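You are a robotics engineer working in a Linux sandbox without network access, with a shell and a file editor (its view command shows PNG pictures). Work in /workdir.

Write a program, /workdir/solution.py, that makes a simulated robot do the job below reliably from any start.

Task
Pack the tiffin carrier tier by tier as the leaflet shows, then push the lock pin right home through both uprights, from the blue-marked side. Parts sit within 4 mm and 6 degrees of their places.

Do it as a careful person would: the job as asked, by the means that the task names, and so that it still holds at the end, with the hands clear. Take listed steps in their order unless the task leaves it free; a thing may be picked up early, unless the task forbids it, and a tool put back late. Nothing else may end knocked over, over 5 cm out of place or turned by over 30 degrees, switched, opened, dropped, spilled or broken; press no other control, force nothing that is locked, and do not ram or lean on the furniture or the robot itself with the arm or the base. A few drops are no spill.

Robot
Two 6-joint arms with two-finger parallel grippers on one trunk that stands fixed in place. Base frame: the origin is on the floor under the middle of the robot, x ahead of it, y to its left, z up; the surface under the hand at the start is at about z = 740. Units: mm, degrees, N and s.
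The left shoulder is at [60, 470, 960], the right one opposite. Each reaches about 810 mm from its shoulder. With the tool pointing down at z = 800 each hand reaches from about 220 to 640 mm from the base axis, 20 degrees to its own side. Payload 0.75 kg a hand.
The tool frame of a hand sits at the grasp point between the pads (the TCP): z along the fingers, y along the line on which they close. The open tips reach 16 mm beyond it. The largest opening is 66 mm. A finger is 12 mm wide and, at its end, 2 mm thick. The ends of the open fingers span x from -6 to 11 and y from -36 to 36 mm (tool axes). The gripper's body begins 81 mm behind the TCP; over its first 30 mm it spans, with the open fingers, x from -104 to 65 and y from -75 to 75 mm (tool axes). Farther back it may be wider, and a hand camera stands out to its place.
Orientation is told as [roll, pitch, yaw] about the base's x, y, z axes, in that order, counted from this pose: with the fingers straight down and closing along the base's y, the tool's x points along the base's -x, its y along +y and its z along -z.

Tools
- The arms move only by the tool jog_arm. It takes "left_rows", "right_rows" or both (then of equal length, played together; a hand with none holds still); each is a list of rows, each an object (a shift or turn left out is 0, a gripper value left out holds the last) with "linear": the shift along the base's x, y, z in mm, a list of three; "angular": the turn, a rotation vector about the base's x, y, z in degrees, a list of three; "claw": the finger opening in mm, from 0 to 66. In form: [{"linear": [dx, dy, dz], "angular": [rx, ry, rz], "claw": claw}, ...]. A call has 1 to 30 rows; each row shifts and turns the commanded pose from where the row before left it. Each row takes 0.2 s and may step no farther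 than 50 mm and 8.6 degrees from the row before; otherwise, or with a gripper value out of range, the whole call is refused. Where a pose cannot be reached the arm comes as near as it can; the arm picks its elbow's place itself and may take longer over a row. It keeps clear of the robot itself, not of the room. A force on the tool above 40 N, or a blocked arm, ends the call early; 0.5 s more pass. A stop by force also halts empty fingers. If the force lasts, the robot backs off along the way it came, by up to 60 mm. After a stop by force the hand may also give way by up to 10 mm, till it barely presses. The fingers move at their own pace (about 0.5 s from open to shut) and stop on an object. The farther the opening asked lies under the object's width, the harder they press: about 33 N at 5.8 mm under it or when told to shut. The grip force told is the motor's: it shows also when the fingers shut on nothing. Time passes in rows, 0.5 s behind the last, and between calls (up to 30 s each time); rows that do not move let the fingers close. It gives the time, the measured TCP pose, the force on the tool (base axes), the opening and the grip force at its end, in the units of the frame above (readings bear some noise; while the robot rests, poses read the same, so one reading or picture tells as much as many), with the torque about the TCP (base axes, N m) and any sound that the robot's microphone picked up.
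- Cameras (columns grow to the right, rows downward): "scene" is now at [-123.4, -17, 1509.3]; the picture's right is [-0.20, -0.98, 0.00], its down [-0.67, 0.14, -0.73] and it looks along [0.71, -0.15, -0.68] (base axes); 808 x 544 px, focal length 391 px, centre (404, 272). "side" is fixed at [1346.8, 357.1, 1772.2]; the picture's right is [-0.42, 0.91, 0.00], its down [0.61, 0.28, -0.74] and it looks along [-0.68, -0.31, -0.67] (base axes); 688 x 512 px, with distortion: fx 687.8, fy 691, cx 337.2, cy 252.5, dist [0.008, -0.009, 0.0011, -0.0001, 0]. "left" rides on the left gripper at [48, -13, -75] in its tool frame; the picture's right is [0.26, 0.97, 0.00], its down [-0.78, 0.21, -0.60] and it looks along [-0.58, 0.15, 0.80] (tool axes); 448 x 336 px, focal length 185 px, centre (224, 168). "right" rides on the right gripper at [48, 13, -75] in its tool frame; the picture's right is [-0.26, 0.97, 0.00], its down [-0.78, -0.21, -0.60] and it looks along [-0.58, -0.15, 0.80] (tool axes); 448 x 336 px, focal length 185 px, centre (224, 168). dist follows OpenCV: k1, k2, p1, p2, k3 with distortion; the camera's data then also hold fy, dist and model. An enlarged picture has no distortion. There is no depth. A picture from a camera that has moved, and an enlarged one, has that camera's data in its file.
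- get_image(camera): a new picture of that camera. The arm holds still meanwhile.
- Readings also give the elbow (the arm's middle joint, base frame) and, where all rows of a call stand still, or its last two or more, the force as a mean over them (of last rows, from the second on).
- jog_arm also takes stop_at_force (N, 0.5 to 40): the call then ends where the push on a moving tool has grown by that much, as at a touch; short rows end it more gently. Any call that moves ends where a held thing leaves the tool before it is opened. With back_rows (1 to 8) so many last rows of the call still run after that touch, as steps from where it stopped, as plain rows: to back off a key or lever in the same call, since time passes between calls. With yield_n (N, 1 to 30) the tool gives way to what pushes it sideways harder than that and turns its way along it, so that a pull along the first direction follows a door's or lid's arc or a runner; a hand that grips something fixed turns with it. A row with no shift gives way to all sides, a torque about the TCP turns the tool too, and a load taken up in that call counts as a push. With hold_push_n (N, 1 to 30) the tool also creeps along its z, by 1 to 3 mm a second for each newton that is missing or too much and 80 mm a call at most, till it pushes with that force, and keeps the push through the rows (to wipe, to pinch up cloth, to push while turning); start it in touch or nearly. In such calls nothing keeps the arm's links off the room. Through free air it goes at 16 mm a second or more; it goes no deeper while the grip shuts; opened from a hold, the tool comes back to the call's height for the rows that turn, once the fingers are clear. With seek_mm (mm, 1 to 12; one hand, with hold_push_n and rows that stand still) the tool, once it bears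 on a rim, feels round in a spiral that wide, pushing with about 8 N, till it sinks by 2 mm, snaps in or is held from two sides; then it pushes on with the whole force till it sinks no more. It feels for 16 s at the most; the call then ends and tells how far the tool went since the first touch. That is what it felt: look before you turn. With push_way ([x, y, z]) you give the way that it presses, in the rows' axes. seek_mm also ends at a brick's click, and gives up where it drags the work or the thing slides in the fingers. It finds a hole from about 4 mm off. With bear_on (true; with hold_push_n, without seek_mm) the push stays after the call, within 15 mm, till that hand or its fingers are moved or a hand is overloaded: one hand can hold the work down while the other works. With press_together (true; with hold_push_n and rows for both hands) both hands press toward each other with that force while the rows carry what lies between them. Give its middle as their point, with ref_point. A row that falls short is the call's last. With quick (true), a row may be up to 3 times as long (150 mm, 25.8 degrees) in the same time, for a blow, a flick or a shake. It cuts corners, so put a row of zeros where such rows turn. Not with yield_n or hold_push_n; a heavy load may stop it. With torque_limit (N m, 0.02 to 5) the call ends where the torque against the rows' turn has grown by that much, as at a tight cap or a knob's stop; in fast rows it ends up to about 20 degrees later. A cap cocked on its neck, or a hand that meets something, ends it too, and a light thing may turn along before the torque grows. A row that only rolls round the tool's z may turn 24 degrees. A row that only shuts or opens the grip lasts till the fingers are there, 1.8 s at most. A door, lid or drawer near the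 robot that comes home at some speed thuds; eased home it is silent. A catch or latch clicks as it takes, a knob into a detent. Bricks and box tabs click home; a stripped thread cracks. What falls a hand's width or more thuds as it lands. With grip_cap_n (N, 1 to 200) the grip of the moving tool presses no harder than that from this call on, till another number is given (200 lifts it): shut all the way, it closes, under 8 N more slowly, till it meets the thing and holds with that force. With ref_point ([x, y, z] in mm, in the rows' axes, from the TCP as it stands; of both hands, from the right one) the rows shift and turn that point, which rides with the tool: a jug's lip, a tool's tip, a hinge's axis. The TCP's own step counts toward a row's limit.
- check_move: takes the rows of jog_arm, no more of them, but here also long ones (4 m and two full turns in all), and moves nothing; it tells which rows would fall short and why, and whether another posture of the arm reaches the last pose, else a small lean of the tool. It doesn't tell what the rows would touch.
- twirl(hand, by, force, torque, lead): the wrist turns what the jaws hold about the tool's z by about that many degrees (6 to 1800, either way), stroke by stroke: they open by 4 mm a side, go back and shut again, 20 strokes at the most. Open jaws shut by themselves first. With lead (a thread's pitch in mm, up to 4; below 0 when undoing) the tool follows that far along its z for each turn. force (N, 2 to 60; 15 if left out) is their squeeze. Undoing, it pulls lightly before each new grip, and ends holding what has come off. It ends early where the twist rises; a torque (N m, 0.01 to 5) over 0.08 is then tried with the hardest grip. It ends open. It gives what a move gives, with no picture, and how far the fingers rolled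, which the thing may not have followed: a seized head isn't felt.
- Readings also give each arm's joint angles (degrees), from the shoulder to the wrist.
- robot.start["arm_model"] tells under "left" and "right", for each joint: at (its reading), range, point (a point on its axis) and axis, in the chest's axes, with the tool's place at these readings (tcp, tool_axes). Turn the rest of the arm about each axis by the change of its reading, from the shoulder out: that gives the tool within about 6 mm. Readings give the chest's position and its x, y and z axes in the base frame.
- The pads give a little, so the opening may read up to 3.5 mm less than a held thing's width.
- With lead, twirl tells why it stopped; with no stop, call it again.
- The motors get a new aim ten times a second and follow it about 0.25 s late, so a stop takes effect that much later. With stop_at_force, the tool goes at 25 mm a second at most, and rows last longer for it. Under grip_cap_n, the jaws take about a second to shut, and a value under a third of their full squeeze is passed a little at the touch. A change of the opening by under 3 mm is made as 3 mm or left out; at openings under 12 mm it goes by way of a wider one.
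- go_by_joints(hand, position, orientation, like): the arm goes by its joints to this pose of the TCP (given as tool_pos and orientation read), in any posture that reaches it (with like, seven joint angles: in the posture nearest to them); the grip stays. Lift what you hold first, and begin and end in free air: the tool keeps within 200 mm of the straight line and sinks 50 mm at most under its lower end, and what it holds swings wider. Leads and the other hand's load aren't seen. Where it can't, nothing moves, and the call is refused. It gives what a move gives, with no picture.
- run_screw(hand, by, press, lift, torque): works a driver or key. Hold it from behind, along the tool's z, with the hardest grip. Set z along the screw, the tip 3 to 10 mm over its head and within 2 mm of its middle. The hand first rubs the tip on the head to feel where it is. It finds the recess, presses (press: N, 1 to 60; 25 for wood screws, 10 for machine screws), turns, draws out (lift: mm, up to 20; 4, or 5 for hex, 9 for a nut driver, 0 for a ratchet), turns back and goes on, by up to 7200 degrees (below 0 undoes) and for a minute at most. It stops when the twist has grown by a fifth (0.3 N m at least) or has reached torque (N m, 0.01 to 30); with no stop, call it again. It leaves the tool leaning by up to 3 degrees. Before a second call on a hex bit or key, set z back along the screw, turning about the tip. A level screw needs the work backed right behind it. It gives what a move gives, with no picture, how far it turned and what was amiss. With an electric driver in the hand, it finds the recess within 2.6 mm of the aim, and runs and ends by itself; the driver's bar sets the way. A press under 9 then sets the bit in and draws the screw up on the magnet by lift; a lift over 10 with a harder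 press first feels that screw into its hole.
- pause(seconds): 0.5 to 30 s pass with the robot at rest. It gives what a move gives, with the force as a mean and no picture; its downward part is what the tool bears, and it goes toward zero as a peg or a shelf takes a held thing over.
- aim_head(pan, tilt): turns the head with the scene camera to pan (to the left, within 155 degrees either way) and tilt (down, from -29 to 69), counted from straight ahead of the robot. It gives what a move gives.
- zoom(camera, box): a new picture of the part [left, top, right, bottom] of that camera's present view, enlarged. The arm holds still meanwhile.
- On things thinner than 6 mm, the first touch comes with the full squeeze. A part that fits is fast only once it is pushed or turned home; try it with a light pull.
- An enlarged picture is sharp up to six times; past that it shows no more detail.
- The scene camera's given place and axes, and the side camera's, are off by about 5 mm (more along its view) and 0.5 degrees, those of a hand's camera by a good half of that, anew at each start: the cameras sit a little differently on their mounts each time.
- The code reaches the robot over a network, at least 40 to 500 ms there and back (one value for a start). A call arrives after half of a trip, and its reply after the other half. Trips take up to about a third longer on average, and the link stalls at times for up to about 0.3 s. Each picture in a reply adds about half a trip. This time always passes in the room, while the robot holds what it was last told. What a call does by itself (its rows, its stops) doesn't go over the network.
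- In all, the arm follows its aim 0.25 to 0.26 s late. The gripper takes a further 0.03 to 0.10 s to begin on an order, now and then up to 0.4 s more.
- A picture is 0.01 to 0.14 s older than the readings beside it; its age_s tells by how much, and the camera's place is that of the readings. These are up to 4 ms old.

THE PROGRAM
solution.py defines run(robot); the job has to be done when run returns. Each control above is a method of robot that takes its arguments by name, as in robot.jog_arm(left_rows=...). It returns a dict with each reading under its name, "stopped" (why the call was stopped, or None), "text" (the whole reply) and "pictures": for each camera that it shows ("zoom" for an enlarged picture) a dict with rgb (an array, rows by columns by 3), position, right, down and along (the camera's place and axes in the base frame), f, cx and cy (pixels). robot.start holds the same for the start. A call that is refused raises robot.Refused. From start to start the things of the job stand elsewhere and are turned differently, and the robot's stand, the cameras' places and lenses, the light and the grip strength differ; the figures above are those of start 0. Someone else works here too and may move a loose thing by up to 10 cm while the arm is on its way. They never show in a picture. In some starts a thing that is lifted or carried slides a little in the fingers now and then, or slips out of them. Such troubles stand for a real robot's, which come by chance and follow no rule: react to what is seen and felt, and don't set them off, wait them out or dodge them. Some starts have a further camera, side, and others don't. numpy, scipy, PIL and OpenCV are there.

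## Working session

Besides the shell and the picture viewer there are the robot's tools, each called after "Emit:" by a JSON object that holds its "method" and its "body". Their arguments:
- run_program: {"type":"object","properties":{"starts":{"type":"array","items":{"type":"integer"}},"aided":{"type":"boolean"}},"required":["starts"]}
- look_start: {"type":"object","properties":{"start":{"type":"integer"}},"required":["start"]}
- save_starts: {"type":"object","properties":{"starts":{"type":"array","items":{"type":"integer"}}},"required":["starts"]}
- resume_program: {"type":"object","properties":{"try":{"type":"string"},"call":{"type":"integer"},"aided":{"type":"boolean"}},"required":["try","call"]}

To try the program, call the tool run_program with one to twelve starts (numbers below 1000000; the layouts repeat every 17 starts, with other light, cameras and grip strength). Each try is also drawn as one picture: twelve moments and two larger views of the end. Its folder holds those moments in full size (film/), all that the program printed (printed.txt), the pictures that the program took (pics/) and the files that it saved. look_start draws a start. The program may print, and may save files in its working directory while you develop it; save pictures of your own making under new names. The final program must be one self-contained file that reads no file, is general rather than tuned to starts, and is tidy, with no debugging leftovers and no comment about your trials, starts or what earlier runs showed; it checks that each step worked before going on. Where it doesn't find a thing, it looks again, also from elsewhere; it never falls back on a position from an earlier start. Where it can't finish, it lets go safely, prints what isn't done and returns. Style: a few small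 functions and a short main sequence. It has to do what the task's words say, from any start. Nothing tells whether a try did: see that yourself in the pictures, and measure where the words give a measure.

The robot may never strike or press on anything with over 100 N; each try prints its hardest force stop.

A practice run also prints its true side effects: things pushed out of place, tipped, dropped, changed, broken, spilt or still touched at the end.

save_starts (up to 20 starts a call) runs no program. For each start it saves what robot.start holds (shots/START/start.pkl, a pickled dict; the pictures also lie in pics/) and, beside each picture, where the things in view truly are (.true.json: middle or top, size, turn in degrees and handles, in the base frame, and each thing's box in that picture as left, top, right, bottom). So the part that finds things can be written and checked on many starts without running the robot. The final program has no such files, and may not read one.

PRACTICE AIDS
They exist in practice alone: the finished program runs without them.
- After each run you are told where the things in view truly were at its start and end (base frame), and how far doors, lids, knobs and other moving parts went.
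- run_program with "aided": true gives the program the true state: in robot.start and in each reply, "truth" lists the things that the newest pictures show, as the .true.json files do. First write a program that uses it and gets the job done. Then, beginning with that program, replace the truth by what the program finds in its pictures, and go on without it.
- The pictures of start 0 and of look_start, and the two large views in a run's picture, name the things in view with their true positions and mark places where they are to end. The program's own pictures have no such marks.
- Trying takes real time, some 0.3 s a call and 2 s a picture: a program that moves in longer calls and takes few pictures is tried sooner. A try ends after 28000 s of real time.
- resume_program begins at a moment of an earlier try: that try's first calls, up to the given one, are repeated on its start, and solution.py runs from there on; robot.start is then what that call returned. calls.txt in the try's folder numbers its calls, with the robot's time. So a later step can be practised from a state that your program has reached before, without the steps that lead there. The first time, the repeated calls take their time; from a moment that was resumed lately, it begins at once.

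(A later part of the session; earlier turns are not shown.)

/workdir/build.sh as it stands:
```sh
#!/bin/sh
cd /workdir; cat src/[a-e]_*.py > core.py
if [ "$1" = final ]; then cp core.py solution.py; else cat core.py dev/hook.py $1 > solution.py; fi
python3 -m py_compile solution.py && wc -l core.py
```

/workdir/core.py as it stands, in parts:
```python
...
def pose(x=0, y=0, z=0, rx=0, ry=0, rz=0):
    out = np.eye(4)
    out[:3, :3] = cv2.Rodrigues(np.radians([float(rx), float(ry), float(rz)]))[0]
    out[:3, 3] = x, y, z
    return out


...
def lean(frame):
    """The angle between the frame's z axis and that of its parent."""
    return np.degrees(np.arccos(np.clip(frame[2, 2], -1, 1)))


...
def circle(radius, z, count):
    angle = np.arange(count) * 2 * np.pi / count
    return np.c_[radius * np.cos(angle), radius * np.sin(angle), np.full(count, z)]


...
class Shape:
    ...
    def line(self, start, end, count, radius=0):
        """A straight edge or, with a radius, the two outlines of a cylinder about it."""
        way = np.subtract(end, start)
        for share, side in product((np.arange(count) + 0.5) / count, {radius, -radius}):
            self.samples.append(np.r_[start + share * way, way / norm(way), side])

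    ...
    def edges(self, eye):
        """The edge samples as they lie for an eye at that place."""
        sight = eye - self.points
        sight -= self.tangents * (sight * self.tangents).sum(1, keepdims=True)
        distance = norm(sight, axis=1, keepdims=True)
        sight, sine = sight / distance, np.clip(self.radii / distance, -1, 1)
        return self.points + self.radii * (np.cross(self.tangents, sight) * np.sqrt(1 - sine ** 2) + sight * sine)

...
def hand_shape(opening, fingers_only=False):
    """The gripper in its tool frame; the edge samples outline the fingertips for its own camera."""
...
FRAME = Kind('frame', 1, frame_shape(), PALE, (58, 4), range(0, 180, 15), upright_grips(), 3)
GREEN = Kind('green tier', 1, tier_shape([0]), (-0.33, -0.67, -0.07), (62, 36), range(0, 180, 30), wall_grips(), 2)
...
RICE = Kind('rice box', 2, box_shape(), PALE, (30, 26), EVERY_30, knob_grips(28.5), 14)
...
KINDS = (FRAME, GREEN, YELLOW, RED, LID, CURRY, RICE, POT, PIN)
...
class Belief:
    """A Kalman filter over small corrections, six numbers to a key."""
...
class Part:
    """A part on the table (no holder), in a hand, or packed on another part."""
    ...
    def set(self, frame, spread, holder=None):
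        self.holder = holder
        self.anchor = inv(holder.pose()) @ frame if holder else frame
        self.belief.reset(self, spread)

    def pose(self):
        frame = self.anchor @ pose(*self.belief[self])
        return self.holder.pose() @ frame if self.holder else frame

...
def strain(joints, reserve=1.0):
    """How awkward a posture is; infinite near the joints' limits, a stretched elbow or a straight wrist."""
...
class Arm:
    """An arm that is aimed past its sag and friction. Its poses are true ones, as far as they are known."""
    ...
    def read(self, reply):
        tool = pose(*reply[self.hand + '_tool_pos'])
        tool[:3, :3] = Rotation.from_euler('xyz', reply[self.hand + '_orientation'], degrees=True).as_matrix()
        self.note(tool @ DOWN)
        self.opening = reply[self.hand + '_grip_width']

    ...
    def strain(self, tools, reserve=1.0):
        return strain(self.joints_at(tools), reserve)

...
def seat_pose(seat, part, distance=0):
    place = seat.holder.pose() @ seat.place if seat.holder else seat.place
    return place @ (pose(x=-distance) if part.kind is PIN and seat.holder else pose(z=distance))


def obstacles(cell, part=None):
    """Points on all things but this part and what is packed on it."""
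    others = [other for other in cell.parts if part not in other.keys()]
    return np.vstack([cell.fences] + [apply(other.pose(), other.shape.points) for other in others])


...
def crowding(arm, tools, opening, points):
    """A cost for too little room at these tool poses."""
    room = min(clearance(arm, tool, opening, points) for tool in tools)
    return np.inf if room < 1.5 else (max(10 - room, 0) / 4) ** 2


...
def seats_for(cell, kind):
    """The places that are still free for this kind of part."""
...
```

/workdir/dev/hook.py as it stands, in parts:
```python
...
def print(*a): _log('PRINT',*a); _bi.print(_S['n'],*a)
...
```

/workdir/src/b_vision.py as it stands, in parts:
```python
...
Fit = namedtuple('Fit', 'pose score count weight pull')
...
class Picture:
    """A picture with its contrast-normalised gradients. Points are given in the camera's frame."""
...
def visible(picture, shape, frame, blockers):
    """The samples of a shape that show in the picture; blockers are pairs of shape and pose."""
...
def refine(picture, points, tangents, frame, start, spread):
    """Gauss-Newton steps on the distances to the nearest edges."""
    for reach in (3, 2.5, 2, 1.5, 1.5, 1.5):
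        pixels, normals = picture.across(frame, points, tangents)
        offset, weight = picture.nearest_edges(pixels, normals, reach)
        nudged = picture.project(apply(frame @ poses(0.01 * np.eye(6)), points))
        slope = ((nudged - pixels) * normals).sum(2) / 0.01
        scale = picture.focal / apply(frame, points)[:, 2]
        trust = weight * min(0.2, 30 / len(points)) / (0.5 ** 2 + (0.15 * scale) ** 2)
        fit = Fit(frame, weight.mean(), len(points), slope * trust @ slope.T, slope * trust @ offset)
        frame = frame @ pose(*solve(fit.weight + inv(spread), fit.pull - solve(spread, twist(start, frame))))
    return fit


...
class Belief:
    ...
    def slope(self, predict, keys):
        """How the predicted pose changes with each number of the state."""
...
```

View /workdir/pics/m.png

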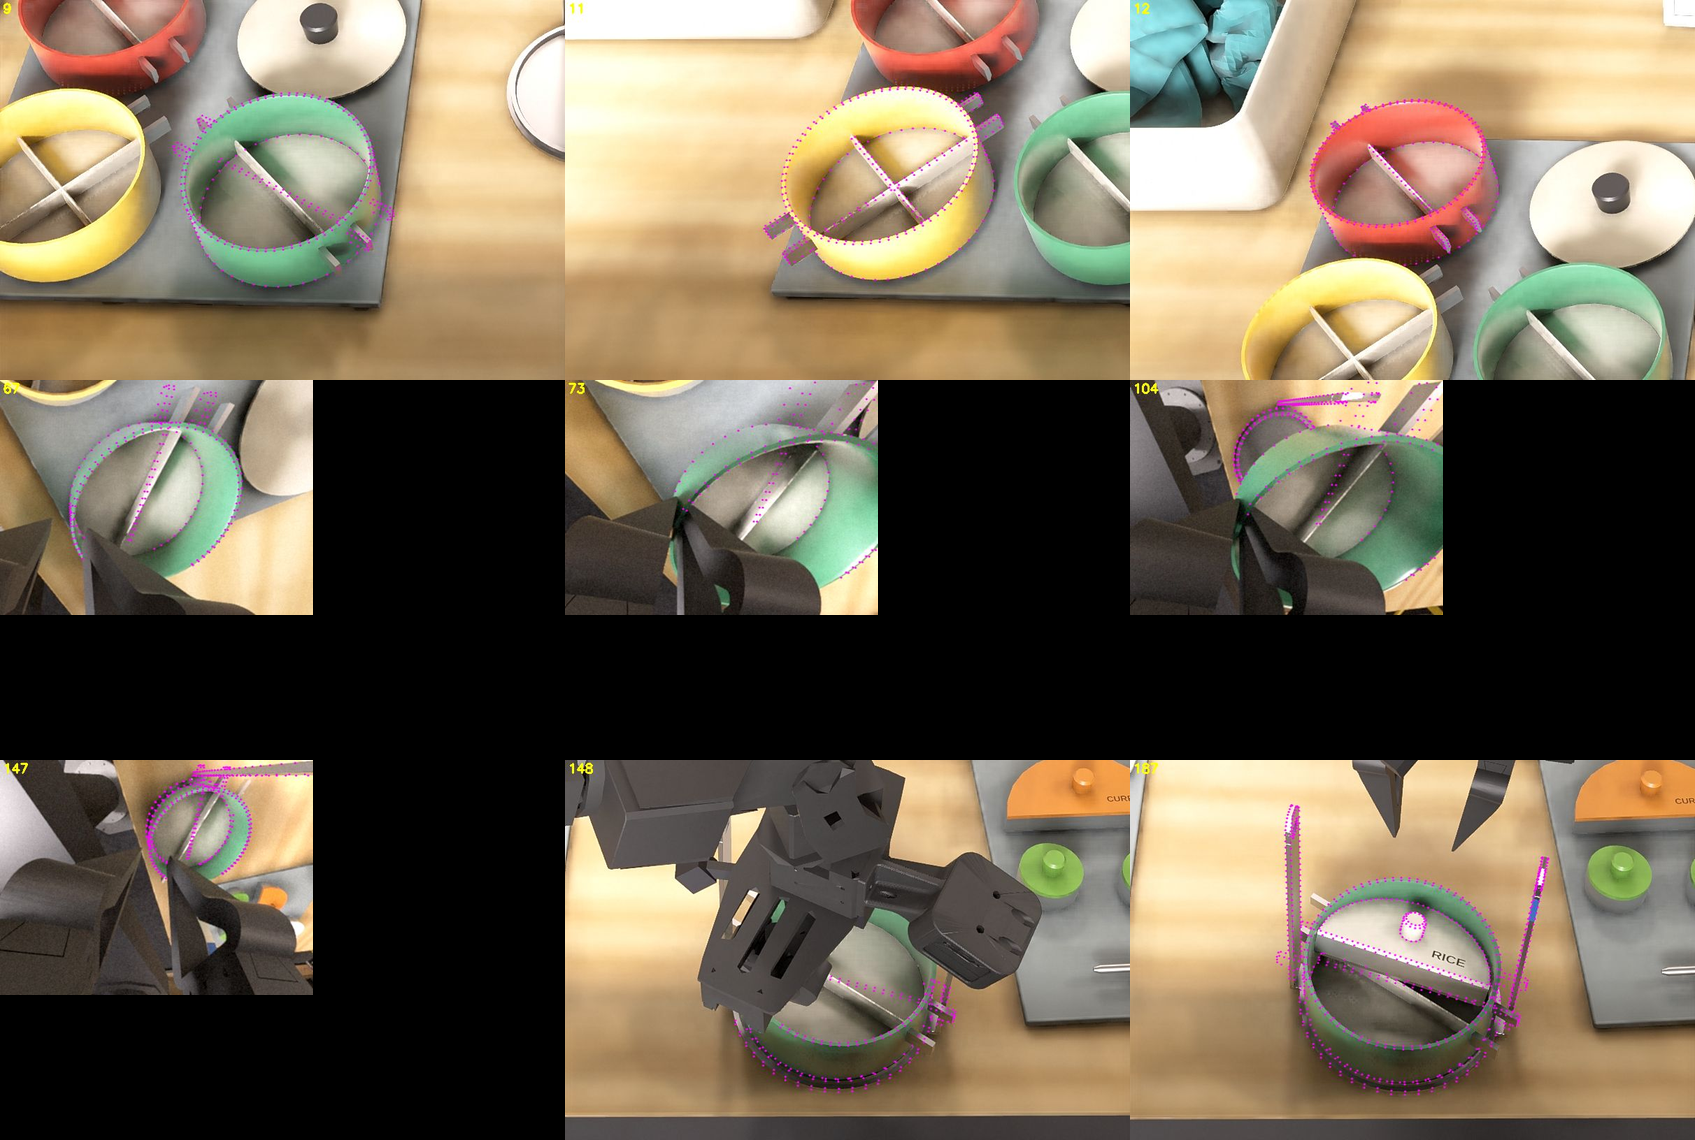

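```bash
cd /workdir && cat > dev/s.sh <<'E'
#!/bin/sh
grep -E "PLAN|SEATED|PRINT|False sc|TEXT|END|Error|Trouble" $1/log.txt | grep -v "find .* False" | cut -c1-${2:-210}
E
chmod +x dev/s.sh; dev/s.sh runs/014_start0; grep find runs/014_start0/log.txt | cut -c1-60,150-260 | head -30; tail -1 runs/014_start9/log.txt
```

```text
 21   20 PLAN frame 117 ('16.3', 'right', 'lean 0', array([ 522.6, -100.2,  739.8]), array([454., -18., 740.]), '-120', '16.1')
 36   79 PLAN frame 117 ('16.1', 'right', 'lean 1', array([ 518.6, -103.7,  756.5]), array([454., -18., 740.]), '-120', '16.1')
 66  111 PLAN frame 0 None
 66  111 PLAN green tier 2 ('6.5', 'left', 'lean 20', array([394.1, 121.3, 748.2]), array([455.5, -19.4, 743. ]), '60', '0.0')
 78  153 PLAN green tier 2 ('1.6', 'left', 'lean 20', array([390.6, 121.1, 769.3]), array([455.2, -19.1, 743. ]), '60', '0.0')
137  235 SEATED green tier True [-0.4 -1.5 -0.3  0.2  0.1 -1.2] TRUE [([459.0, -21.0, 829.0], -120.0, 0, [740.0, 919.0]), ([459.0, -22.0, 768.0], 60.0, 0, [744.0, 792.0])]
137  235 PLAN rice box 2 None
137  235 PLAN rice box 694 ('2.8', 'right', 'lean 0', array([ 573.5, -434.5,  751.6]), array([ 526., -582.,  740.]), '0', '2.8')
151  273 PLAN rice box 694 ('2.8', 'right', 'lean 0', array([ 576.5, -434.5,  771.5]), array([ 526., -582.,  740.]), '0', '2.8')
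162  297 PLAN rice box 2 None
162  297 PLAN rice box 677 ('2.8', 'right', 'lean 0', array([ 527. , -583.3,  741.8]), array([ 526., -582.,  740.]), '60', '2.8')
171  319 PLAN rice box 677 ('2.8', 'right', 'lean 0', array([ 526.9, -584.2,  763.9]), array([ 526., -582.,  740.]), '60', '2.8')
183  342 PLAN rice box 2 None
183  342 PLAN rice box 677 ('2.3', 'right', 'lean 0', array([ 526.3, -580.2,  742.9]), array([ 538., -582.,  740.]), '-120', '2.1')
193  366 PLAN rice box 677 ('2.2', 'right', 'lean 0', array([ 524.7, -582.9,  764.4]), array([ 538., -582.,  740.]), '-120', '2.1')
209  399 PLAN rice box 2 None
209  399 PLAN rice box 677 ('3.2', 'right', 'lean 0', array([ 537.6, -580.8,  743.6]), array([ 466., -162.,  740.]), '-30', '3.2')
219  422 PLAN rice box 677 ('3.2', 'right', 'lean 1', array([ 536.5, -581.2,  766. ]), array([ 466., -162.,  740.]), '-30', '3.2')
231  446 PLAN rice box 2 None
231  446 PLAN rice box 677 ('2.9', 'right', 'lean 0', array([ 469.5, -162. ,  742.3]), array([ 526., -582.,  740.]), '60', '2.8')
243  472 PLAN rice box 677 ('2.9', 'right', 'lean 0', array([ 469.7, -162.9,  764.9]), array([ 526., -582.,  740.]), '60', '2.8')
260  503 PLAN rice box 2 None
260  503 PLAN rice box 677 ('1.8', 'right', 'lean 0', array([ 526.6, -583. ,  743.7]), array([ 526., -582.,  740.]), '150', '1.8')
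272  528 PLAN rice box 677 ('1.8', 'right', 'lean 0', array([ 525.5, -583.9,  766.8]), array([ 526., -582.,  740.]), '150', '1.8')
    raise Trouble('out of tries')
<run_path>.Trouble: out of tries
284  552 END real 324 cpu 80
  7   20    find frame [614.4  79.6] False sc 0.29 0.33 0.283] sd [16.8 17.2  7.9  0.5  0.5  7.5] 
  9   20    find green tier [395.3 124.7] True sc 0.62 0.76 22.5] err [-3.   2.2 -0.6] h-0.3 l0.1/0
 10   20    find yellow tier [389.8 269.4] True sc 0.61 0.69 22.5] err [-2.7  2.1 -0.3] h-0.4 l0.1/0
 11   20    find red tier [544.8 274.7] True sc 0.61 0.44 0.6.  22.5] err [-0.8  2.2 -2.1] h-0.2 l0.1/0
 12   20    find lid [605.4  78.3] True sc 0.81 n 168 d [-6.l0.8/0
 13   20    find curry box [ 490.4 -432.7] True sc 0.41 0.30 -30.3] sd [12.2 12.4  5.2  6.   6.  11.3] err [-6.1  2.9  2.2] h-0.3 l0.3/0
 14   20    find curry box [ 537.7 -320.4] True sc 0.29 0.28 -41.4] sd [12.3 12.2  5.1  6.   6.  11.3] err [-4.3  1.5 -0. ] h-0.4 l0.5/0
 15   20    find rice box [ 570.7 -433.6] True sc 0.35 0.30 -30.5] sd [12.2 12.4  5.2  6.   6.  11.3] err [-6.7  3.1  1.8] h-0.5 l0.3/0
 16   20    find rice box [ 381.5 -556.8] True sc 0.37 0.22 -19.5] sd [12.4 12.3  5.2  6.   6.  11.3] err [-9.1  6.2  5.1] h-0.5 l0.4/0
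 17   20    find chutney pot [ 340.3 -157.5] True sc 0.69 n 1.7] h0.0 l1.4/0
 18   20    find chutney pot [338.7 -54.1] True sc 0.74 n 121] h-0.0 l1.1/0
 19   20    find chutney pot [ 419.4 -339.8] True sc 0.70 n 3.5] h-0.0 l0.7/0
 20   20    find chutney pot [ 417.5 -400.3] True sc 0.72 n 4. ] h0.0 l0.2/0
 21   20    find lock pin [ 351.9 -443.2] True sc 0.33 0.79  58.9] sd [12.3 12.2  5.2  6.   6.  11.3] err [-1.9 -0.3 -6.2] h-3.9 l9.5/90
474  648 END real 503 cpu 145
```

```bash
cd /workdir && cat > dev/fake.py <<'E'
import sys,pickle,json; sys.path.insert(0,'/workdir')
from core import *
import core
np.set_printoptions(precision=1,suppress=True,linewidth=200)
class R: pass
def fake(start=0):
    r=R(); r.start=pickle.load(open('/workdir/shots/%d/start.pkl'%start,'rb'))
    c=object.__new__(Cell); c.robot=r; c.belief=Belief(); c.arms=[Arm(h,r,c.belief) for h in('left','right')]
    c.parts=[]; c.fences=np.zeros((0,3)); return c
def add(c,kind,T,holder=None):
    p=Part(kind,c.belief); p.set(T,np.ones(6),holder); c.parts.append(p); return p
E
cat > dev/f1.py <<'E'
from fake import *
c=fake(); arm=c.arms[1]
def best(part,seats):
    grips,costs=zip(*part.kind.grips); grips=np.array(grips); costs=np.array(costs,float)
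    pts=obstacles(c,part); out=(np.inf,0); anyreach=False
    opts=[]
    for s in seats:
        t=costs+sum(arm.strain(seat_pose(s,part,d)@grips) for d in(0,s.pauses[0]))/2
        opts+=[(t[g],g,s) for g in np.flatnonzero(np.isfinite(t))]
    for t,g,s in sorted(opts,key=lambda o:o[0])[:400]:
        if t>out[0]: break
        way=[seat_pose(s,part,d)@grips[g] for d in np.linspace(0,s.pauses[0],5)]; way+=[way[0]@pose(z=-b) for b in(30,75)]
        t+=crowding(arm,way,part.kind.width+7,pts)
        out=min(out,(t,180-lean(grips[g])))
    return out,len(opts)
for d in (450,500,540,570,600,630):
    row=[]
    for rel in range(0,180,30):
        c.parts=[]; F=pose(*arm.shoulder[:2],740,rz=45)@pose(d,rz=rel)
        f=add(c,FRAME,F); g=add(c,GREEN,F@pose(z=4),f); b=add(c,RICE,pose(0,0,0))
        row.append(' '.join('%4.1f/%2.0f'%best(b,[s])[0] for s in seats_for(c,RICE)))
    print(d,' | '.join(row))
E
cd dev && time python3 f1.py
```

```text
450  1.3/12  1.3/12 |  1.3/12  1.2/12 |  1.2/12  1.2/12 |  1.2/12  1.2/12 |  1.2/12  1.2/12 |  1.3/12  1.2/12
500  1.3/12  1.3/12 |  1.3/12  1.6/ 0 |  1.2/12  1.7/ 0 |  1.2/12  1.8/ 0 |  1.2/12  1.7/ 0 |  1.3/12  1.6/ 0
540  2.0/12  2.0/12 |  1.3/12  3.2/ 0 |  1.2/12  7.6/45 |  1.2/12  inf/ 0 |  1.2/12  7.6/45 |  1.3/12  3.2/ 0
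570  inf/ 0  inf/ 0 |  1.7/12  6.7/45 |  1.2/12  7.2/45 |  1.2/12  inf/ 0 |  1.2/12  7.2/45 |  1.7/12  6.7/45
600  inf/ 0  inf/ 0 |  6.5/24  6.8/45 |  1.8/12  6.8/45 |  1.4/12  inf/ 0 |  1.8/12  6.8/45 |  6.5/24  6.8/45
630  inf/ 0  inf/ 0 |  inf/ 0  inf/ 0 |  5.7/24  6.5/45 |  5.3/24  inf/ 0 |  5.7/24  6.5/45 |  inf/ 0  inf/ 0
real	0m18.664s
user	0m18.730s
sys	0m0.108s
```

```bash
cd /workdir && cat tab.py; cat > dev/lay.py <<'E'
import json,glob,numpy as np,cv2
ims=[]
col={'green tier':(0,160,0),'yellow tier':(0,200,220),'red tier':(0,0,220),'tiffin lid':(120,120,120),'rice box':(200,200,200),'curry box':(0,128,255),'chutney pot':(0,220,100),'lock pin':(255,0,0),'tiffin frame':(0,0,0)}
for s in range(17):
    th={}
    for f in sorted(glob.glob('shots/%d/pics/*.true.json'%s)):
        d=json.load(open(f)); d=d if isinstance(d,list) else d.get('things',d)
        for t in d: th[(t['name'],tuple(t['centre']))]=t
    im=np.full((230,460,3),255,np.uint8); P=lambda x,y:(int((690-y)/3),int((840-x)/3))
    for t in th.values():
        x,y,z=t['centre']; a=np.radians(t['yaw']); n=t['name']; R=np.array([[np.cos(a),-np.sin(a)],[np.sin(a),np.cos(a)]])
        if n in('green tier','yellow tier','red tier','tiffin lid','tiffin frame','chutney pot'):
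            cv2.circle(im,P(x,y),7 if 'pot' in n else 20,col[n],2)
            if n=='tiffin frame': cv2.arrowedLine(im,P(x,y),P(*(R@(70,0)+(x,y))),(255,0,0),2)
        else:
            w,h=t['size'][:2]; 
            if 'pin' in n: w,h=182,20
            cv2.polylines(im,[np.array([P(*(R@(i*w/2,j*h/2)+(x,y))) for i,j in((1,1),(1,-1),(-1,-1),(-1,1))])],True,col.get(n,(180,130,180)),1+('board' not in n))
    cv2.circle(im,P(60,470),180,(200,200,255),1); cv2.circle(im,P(60,-470),180,(255,200,200),1)
    cv2.line(im,P(230,690),P(230,-690),(0,0,0),1); cv2.putText(im,str(s),(3,16),0,.6,(0,0,0),2); cv2.rectangle(im,(0,0),(459,229),(0,0,0))
    ims.append(im)
ims+=[ims[0]*0]*3
cv2.imwrite('pics/m.png',np.vstack([np.hstack(ims[i:i+4]) for i in range(0,20,4)]))
E
python3 dev/lay.py
```

```text
import json,glob,pickle
for s in range(17):
    d={}
    for f in glob.glob(f'shots/{s}/pics/*.true.json'):
        for t in json.load(open(f))['things']:
            d[(t['name'],tuple(t['centre']))]=t
    st=pickle.load(open(f'shots/{s}/start.pkl','rb'))
    print('==',s,st['left_tool_pos'],st['right_tool_pos'],st['head pan, tilt'],list(st['pictures']),st['chest position'],[ (p['rgb'].shape,p['f']) for p in st['pictures'].values()], st['pictures']['scene']['position'])
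    for k in sorted(d):
        t=d[k]; print('   ',t['name'],t['centre'],t['size'],t['yaw'],t['tilt'],t['foot_top_z'])
```

```bash
cd /workdir && sed -i "s#shots/%d/pics/\*.true.json'%s#shots/%d/pics/*.true.json'%s#" dev/lay.py && python3 dev/lay.py && ls -la pics/m.png
```

```text
-rw-r--r-- 1 agent agent 165645 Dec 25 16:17 pics/m.png
```

View /workdir/pics/m.png

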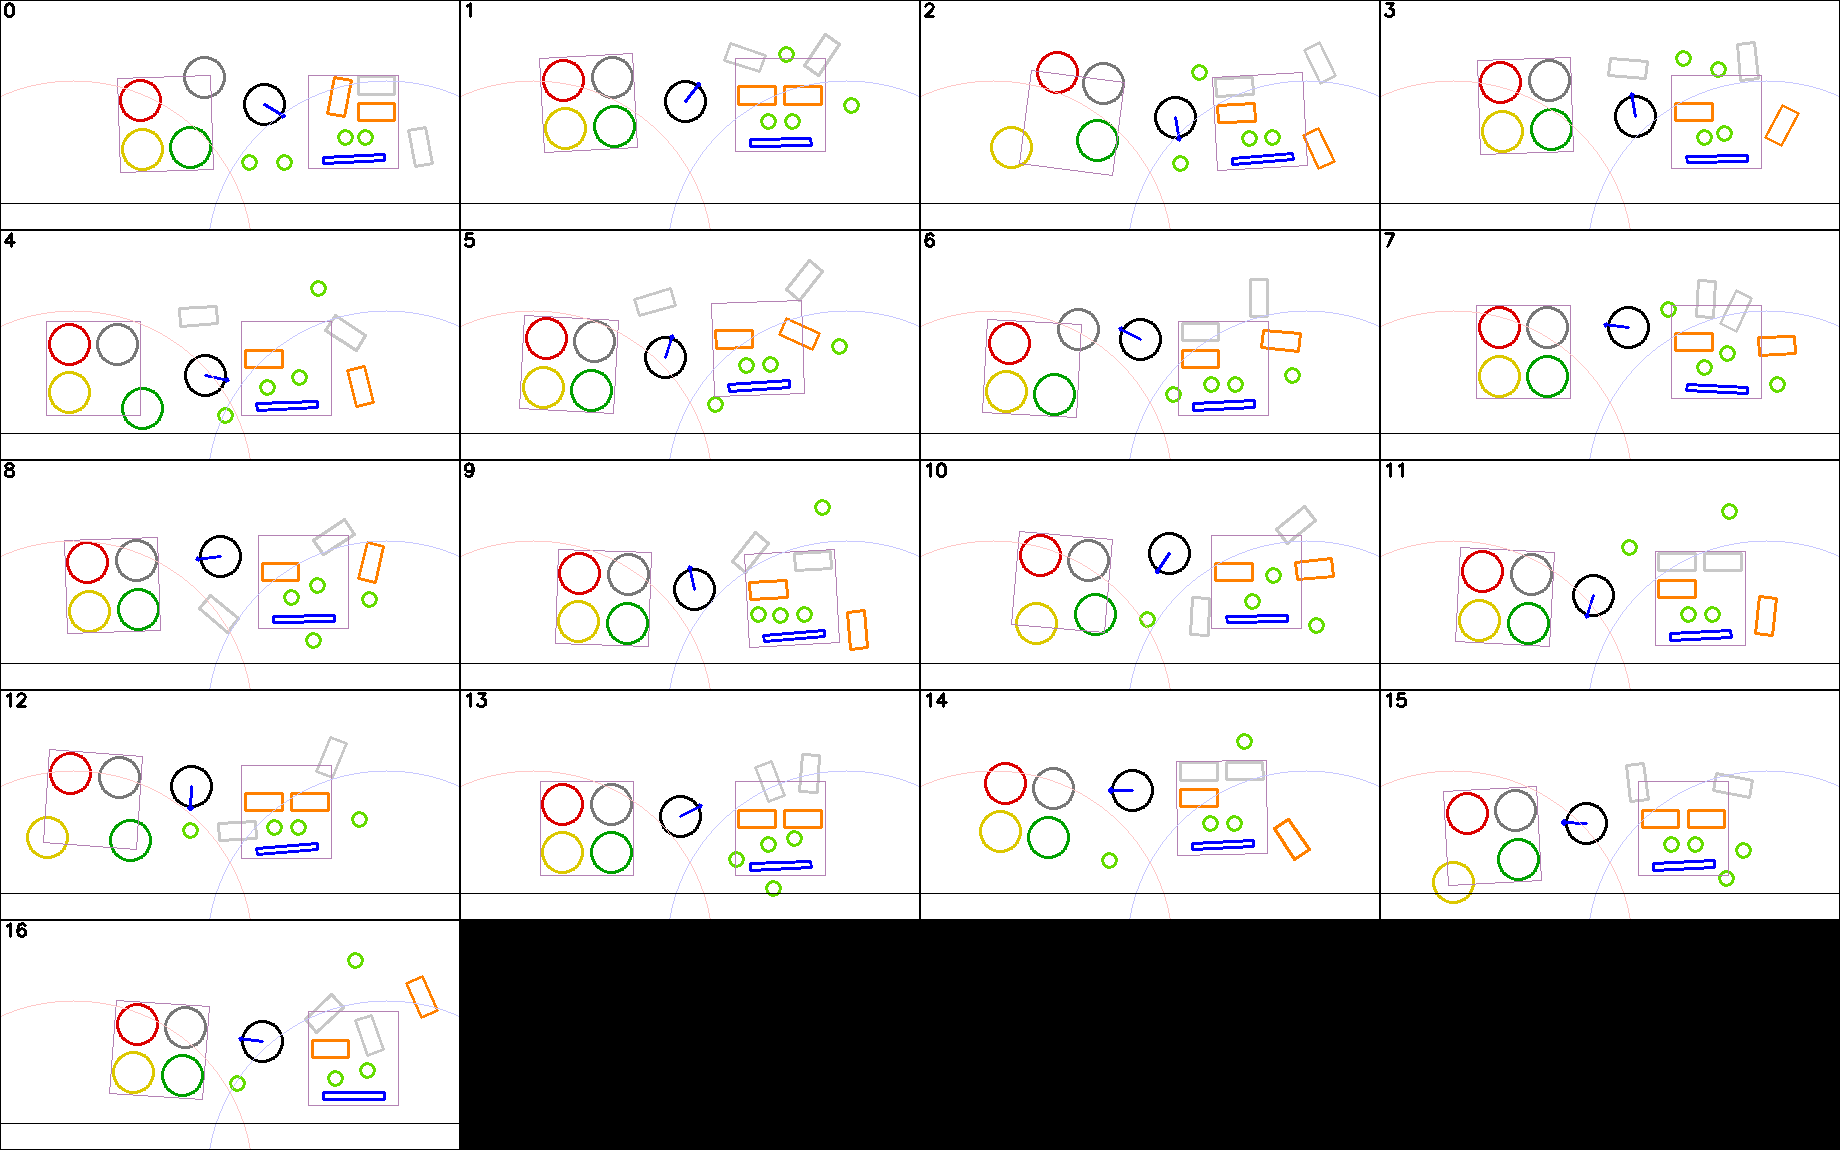

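```bash
cd /workdir && ls runs/014_start9/pics | head -8; ls runs/014_start9/pics | wc -l; head -12 runs/014_start9/calls.txt | cut -c1-150; du -sh runs/014_start9; df -h /workdir | tail -1
```

```text
000_left.json
000_left.png
000_right.json
000_right.png
000_scene.json
000_scene.png
000_side.json
000_side.png
482
1 1.2 s aim_head
2 1.3 s get_image
3 8.2 s jog_arm
4 11.5 s jog_arm
5 18.2 s jog_arm
6 20.5 s jog_arm
7 20.6 s get_image
8 21.1 s zoom
9 23.4 s zoom
10 25.1 s zoom
11 26.5 s zoom
12 28.2 s zoom
111M	runs/014_start9
/dev/vda        252G  2.7G   79G   4% /
```

```bash
cd /workdir && ls runs/014_start9/pics | sed -n 9,20p; cat > dev/rep.py <<'E'
import sys,pickle,glob,json,os; sys.path.insert(0,'/workdir')
from core import *
import core
from PIL import Image
np.set_printoptions(precision=1,suppress=True,linewidth=200)
KN={k.name:k for k in KINDS}
def recs(run):
    R=pickle.load(open(run+'/rec.pkl','rb'))
    calls=[int(l.split()[0]) for l in open(run+'/calls.txt') if l.split()[-1] in('zoom','get_image')]
    files=[f for f in sorted(glob.glob(run+'/pics/*.png'),key=lambda f:int(os.path.basename(f).split('_')[0])) if not os.path.basename(f).startswith('000')]
    m=dict(zip(calls,files))
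    for r in R: r['file']=m.get(r['pic'])
    return R
def pic(r): return Picture(dict(rgb=np.array(Image.open(r['file']).convert('RGB')),f=r['f'],cx=r['c'][0],cy=r['c'][1]))
def blockers(r): return [(KN[n].shape if isinstance(n,str) else hand_shape(*n),T) for n,T in r['blockers']]
E
python3 - <<'E'
import re
p='/workdir/src/b_vision.py'; s=open(p).read()
s=s.replace("""        fit = Fit(frame, weight.mean(), len(points), slope * trust @ slope.T, slope * trust @ offset)
""","""        turning = np.average(weight, weights=slope[5] ** 2 + 1e-3)
        score = min(weight.mean(), (weight.mean() + turning) / 2)
        fit = Fit(frame, score, len(points), slope * trust @ slope.T, slope * trust @ offset)
""")
s=s.replace('''    """Gauss-Newton steps on the distances to the nearest edges."""''','''    """Gauss-Newton steps on the distances to the nearest edges. Edges that tell the heading weigh in the score."""''')
open(p,'w').write(s)
E
./build.sh; cat > dev/r1.py <<'E'
from rep import *
for run,ids in (('014_start9',(9,11,12,67,73,104,147,148)),('014_start0',(9,10,11))):
  for r in recs('/workdir/runs/'+run):
    if r['pic'] in ids and r['kind'] and 'tier' in r['kind']:
        p=pic(r); sh=KN[r['kind']].shape; out=[]
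        for a in range(-40,140,5):
            T=r['pose']@pose(rz=a); f=refine(p,*visible(p,sh,T,blockers(r)+[(sh,T)]),T,T,np.diag([2,2,2,1,1,3.])**2)
            out.append('%2.0f'%(100*f.score))
        print(r['pic'],r['kind'][:5],' '.join(out))
E
cd dev; time python3 r1.py
```

```text
002_scene.json
002_scene.png
009_scene.json
009_scene.png
010_zoom.json
010_zoom.png
011_zoom.json
011_zoom.png
012_zoom.json
012_zoom.png
013_zoom.json
013_zoom.png
1261 core.py
9 red t 41 50 41 39 52 54 40 39 47 42 37 35 39 36 37 36 37 33 35 32 32 30 30 33 33 33 33 35 36 35 36 35 36 37 39 38
11 yello 31 34 35 36 41 35 45 46 67 49 44 40 43 38 39 39 36 37 37 36 38 36 38 36 36 36 41 40 37 36 36 33 35 35 34 31
12 red t 40 37 37 38 43 44 39 44 71 44 41 44 44 38 35 35 37 36 35 34 36 34 32 30 32 32 31 32 34 35 38 37 36 35 39 39
67 red t 43 41 48 49 48 59 70 48 42 43 43 40 37 37 36 35 34 33 34 34 34 34 35 36 38 40 38 40 40 44 39 37 38 37 38 42
73 red t 54 50 51 65 70 55 47 45 48 40 36 35 33 32 29 28 29 31 32 35 34 36 41 50 53 45 47 54 46 41 38 41 40 44 46 38
104 red t 57 49 50 43 73 59 50 42 45 42 41 37 39 40 35 40 43 40 39 44 43 42 43 44 53 43 58 57 49 45 49 44 43 48 48 53
147 red t 53 48 47 62 76 63 50 51 53 55 51 49 48 46 47 45 42 42 46 43 43 40 41 40 40 42 42 39 40 37 38 38 38 37 39 46
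148 red t 50 50 43 54 74 61 39 50 54 43 40 38 40 43 45 44 40 53 47 38 39 44 35 38 33 33 32 34 34 37 34 37 41 40 40 41
9 red t 38 37 37 39 44 42 39 44 67 46 42 45 46 42 39 39 38 37 37 39 38 36 37 37 36 35 35 36 37 37 38 38 38 38 38 38
10 yello 35 35 36 37 43 40 42 44 65 49 45 44 45 42 43 39 38 39 39 37 37 37 36 41 41 43 45 44 41 40 38 38 39 36 35 35
11 red t 41 43 43 41 47 48 44 44 67 46 40 45 47 40 38 36 35 35 34 35 35 31 32 33 36 33 34 37 38 37 39 41 41 42 42 43
real	0m8.817s
user	0m8.770s
sys	0m0.180s
```

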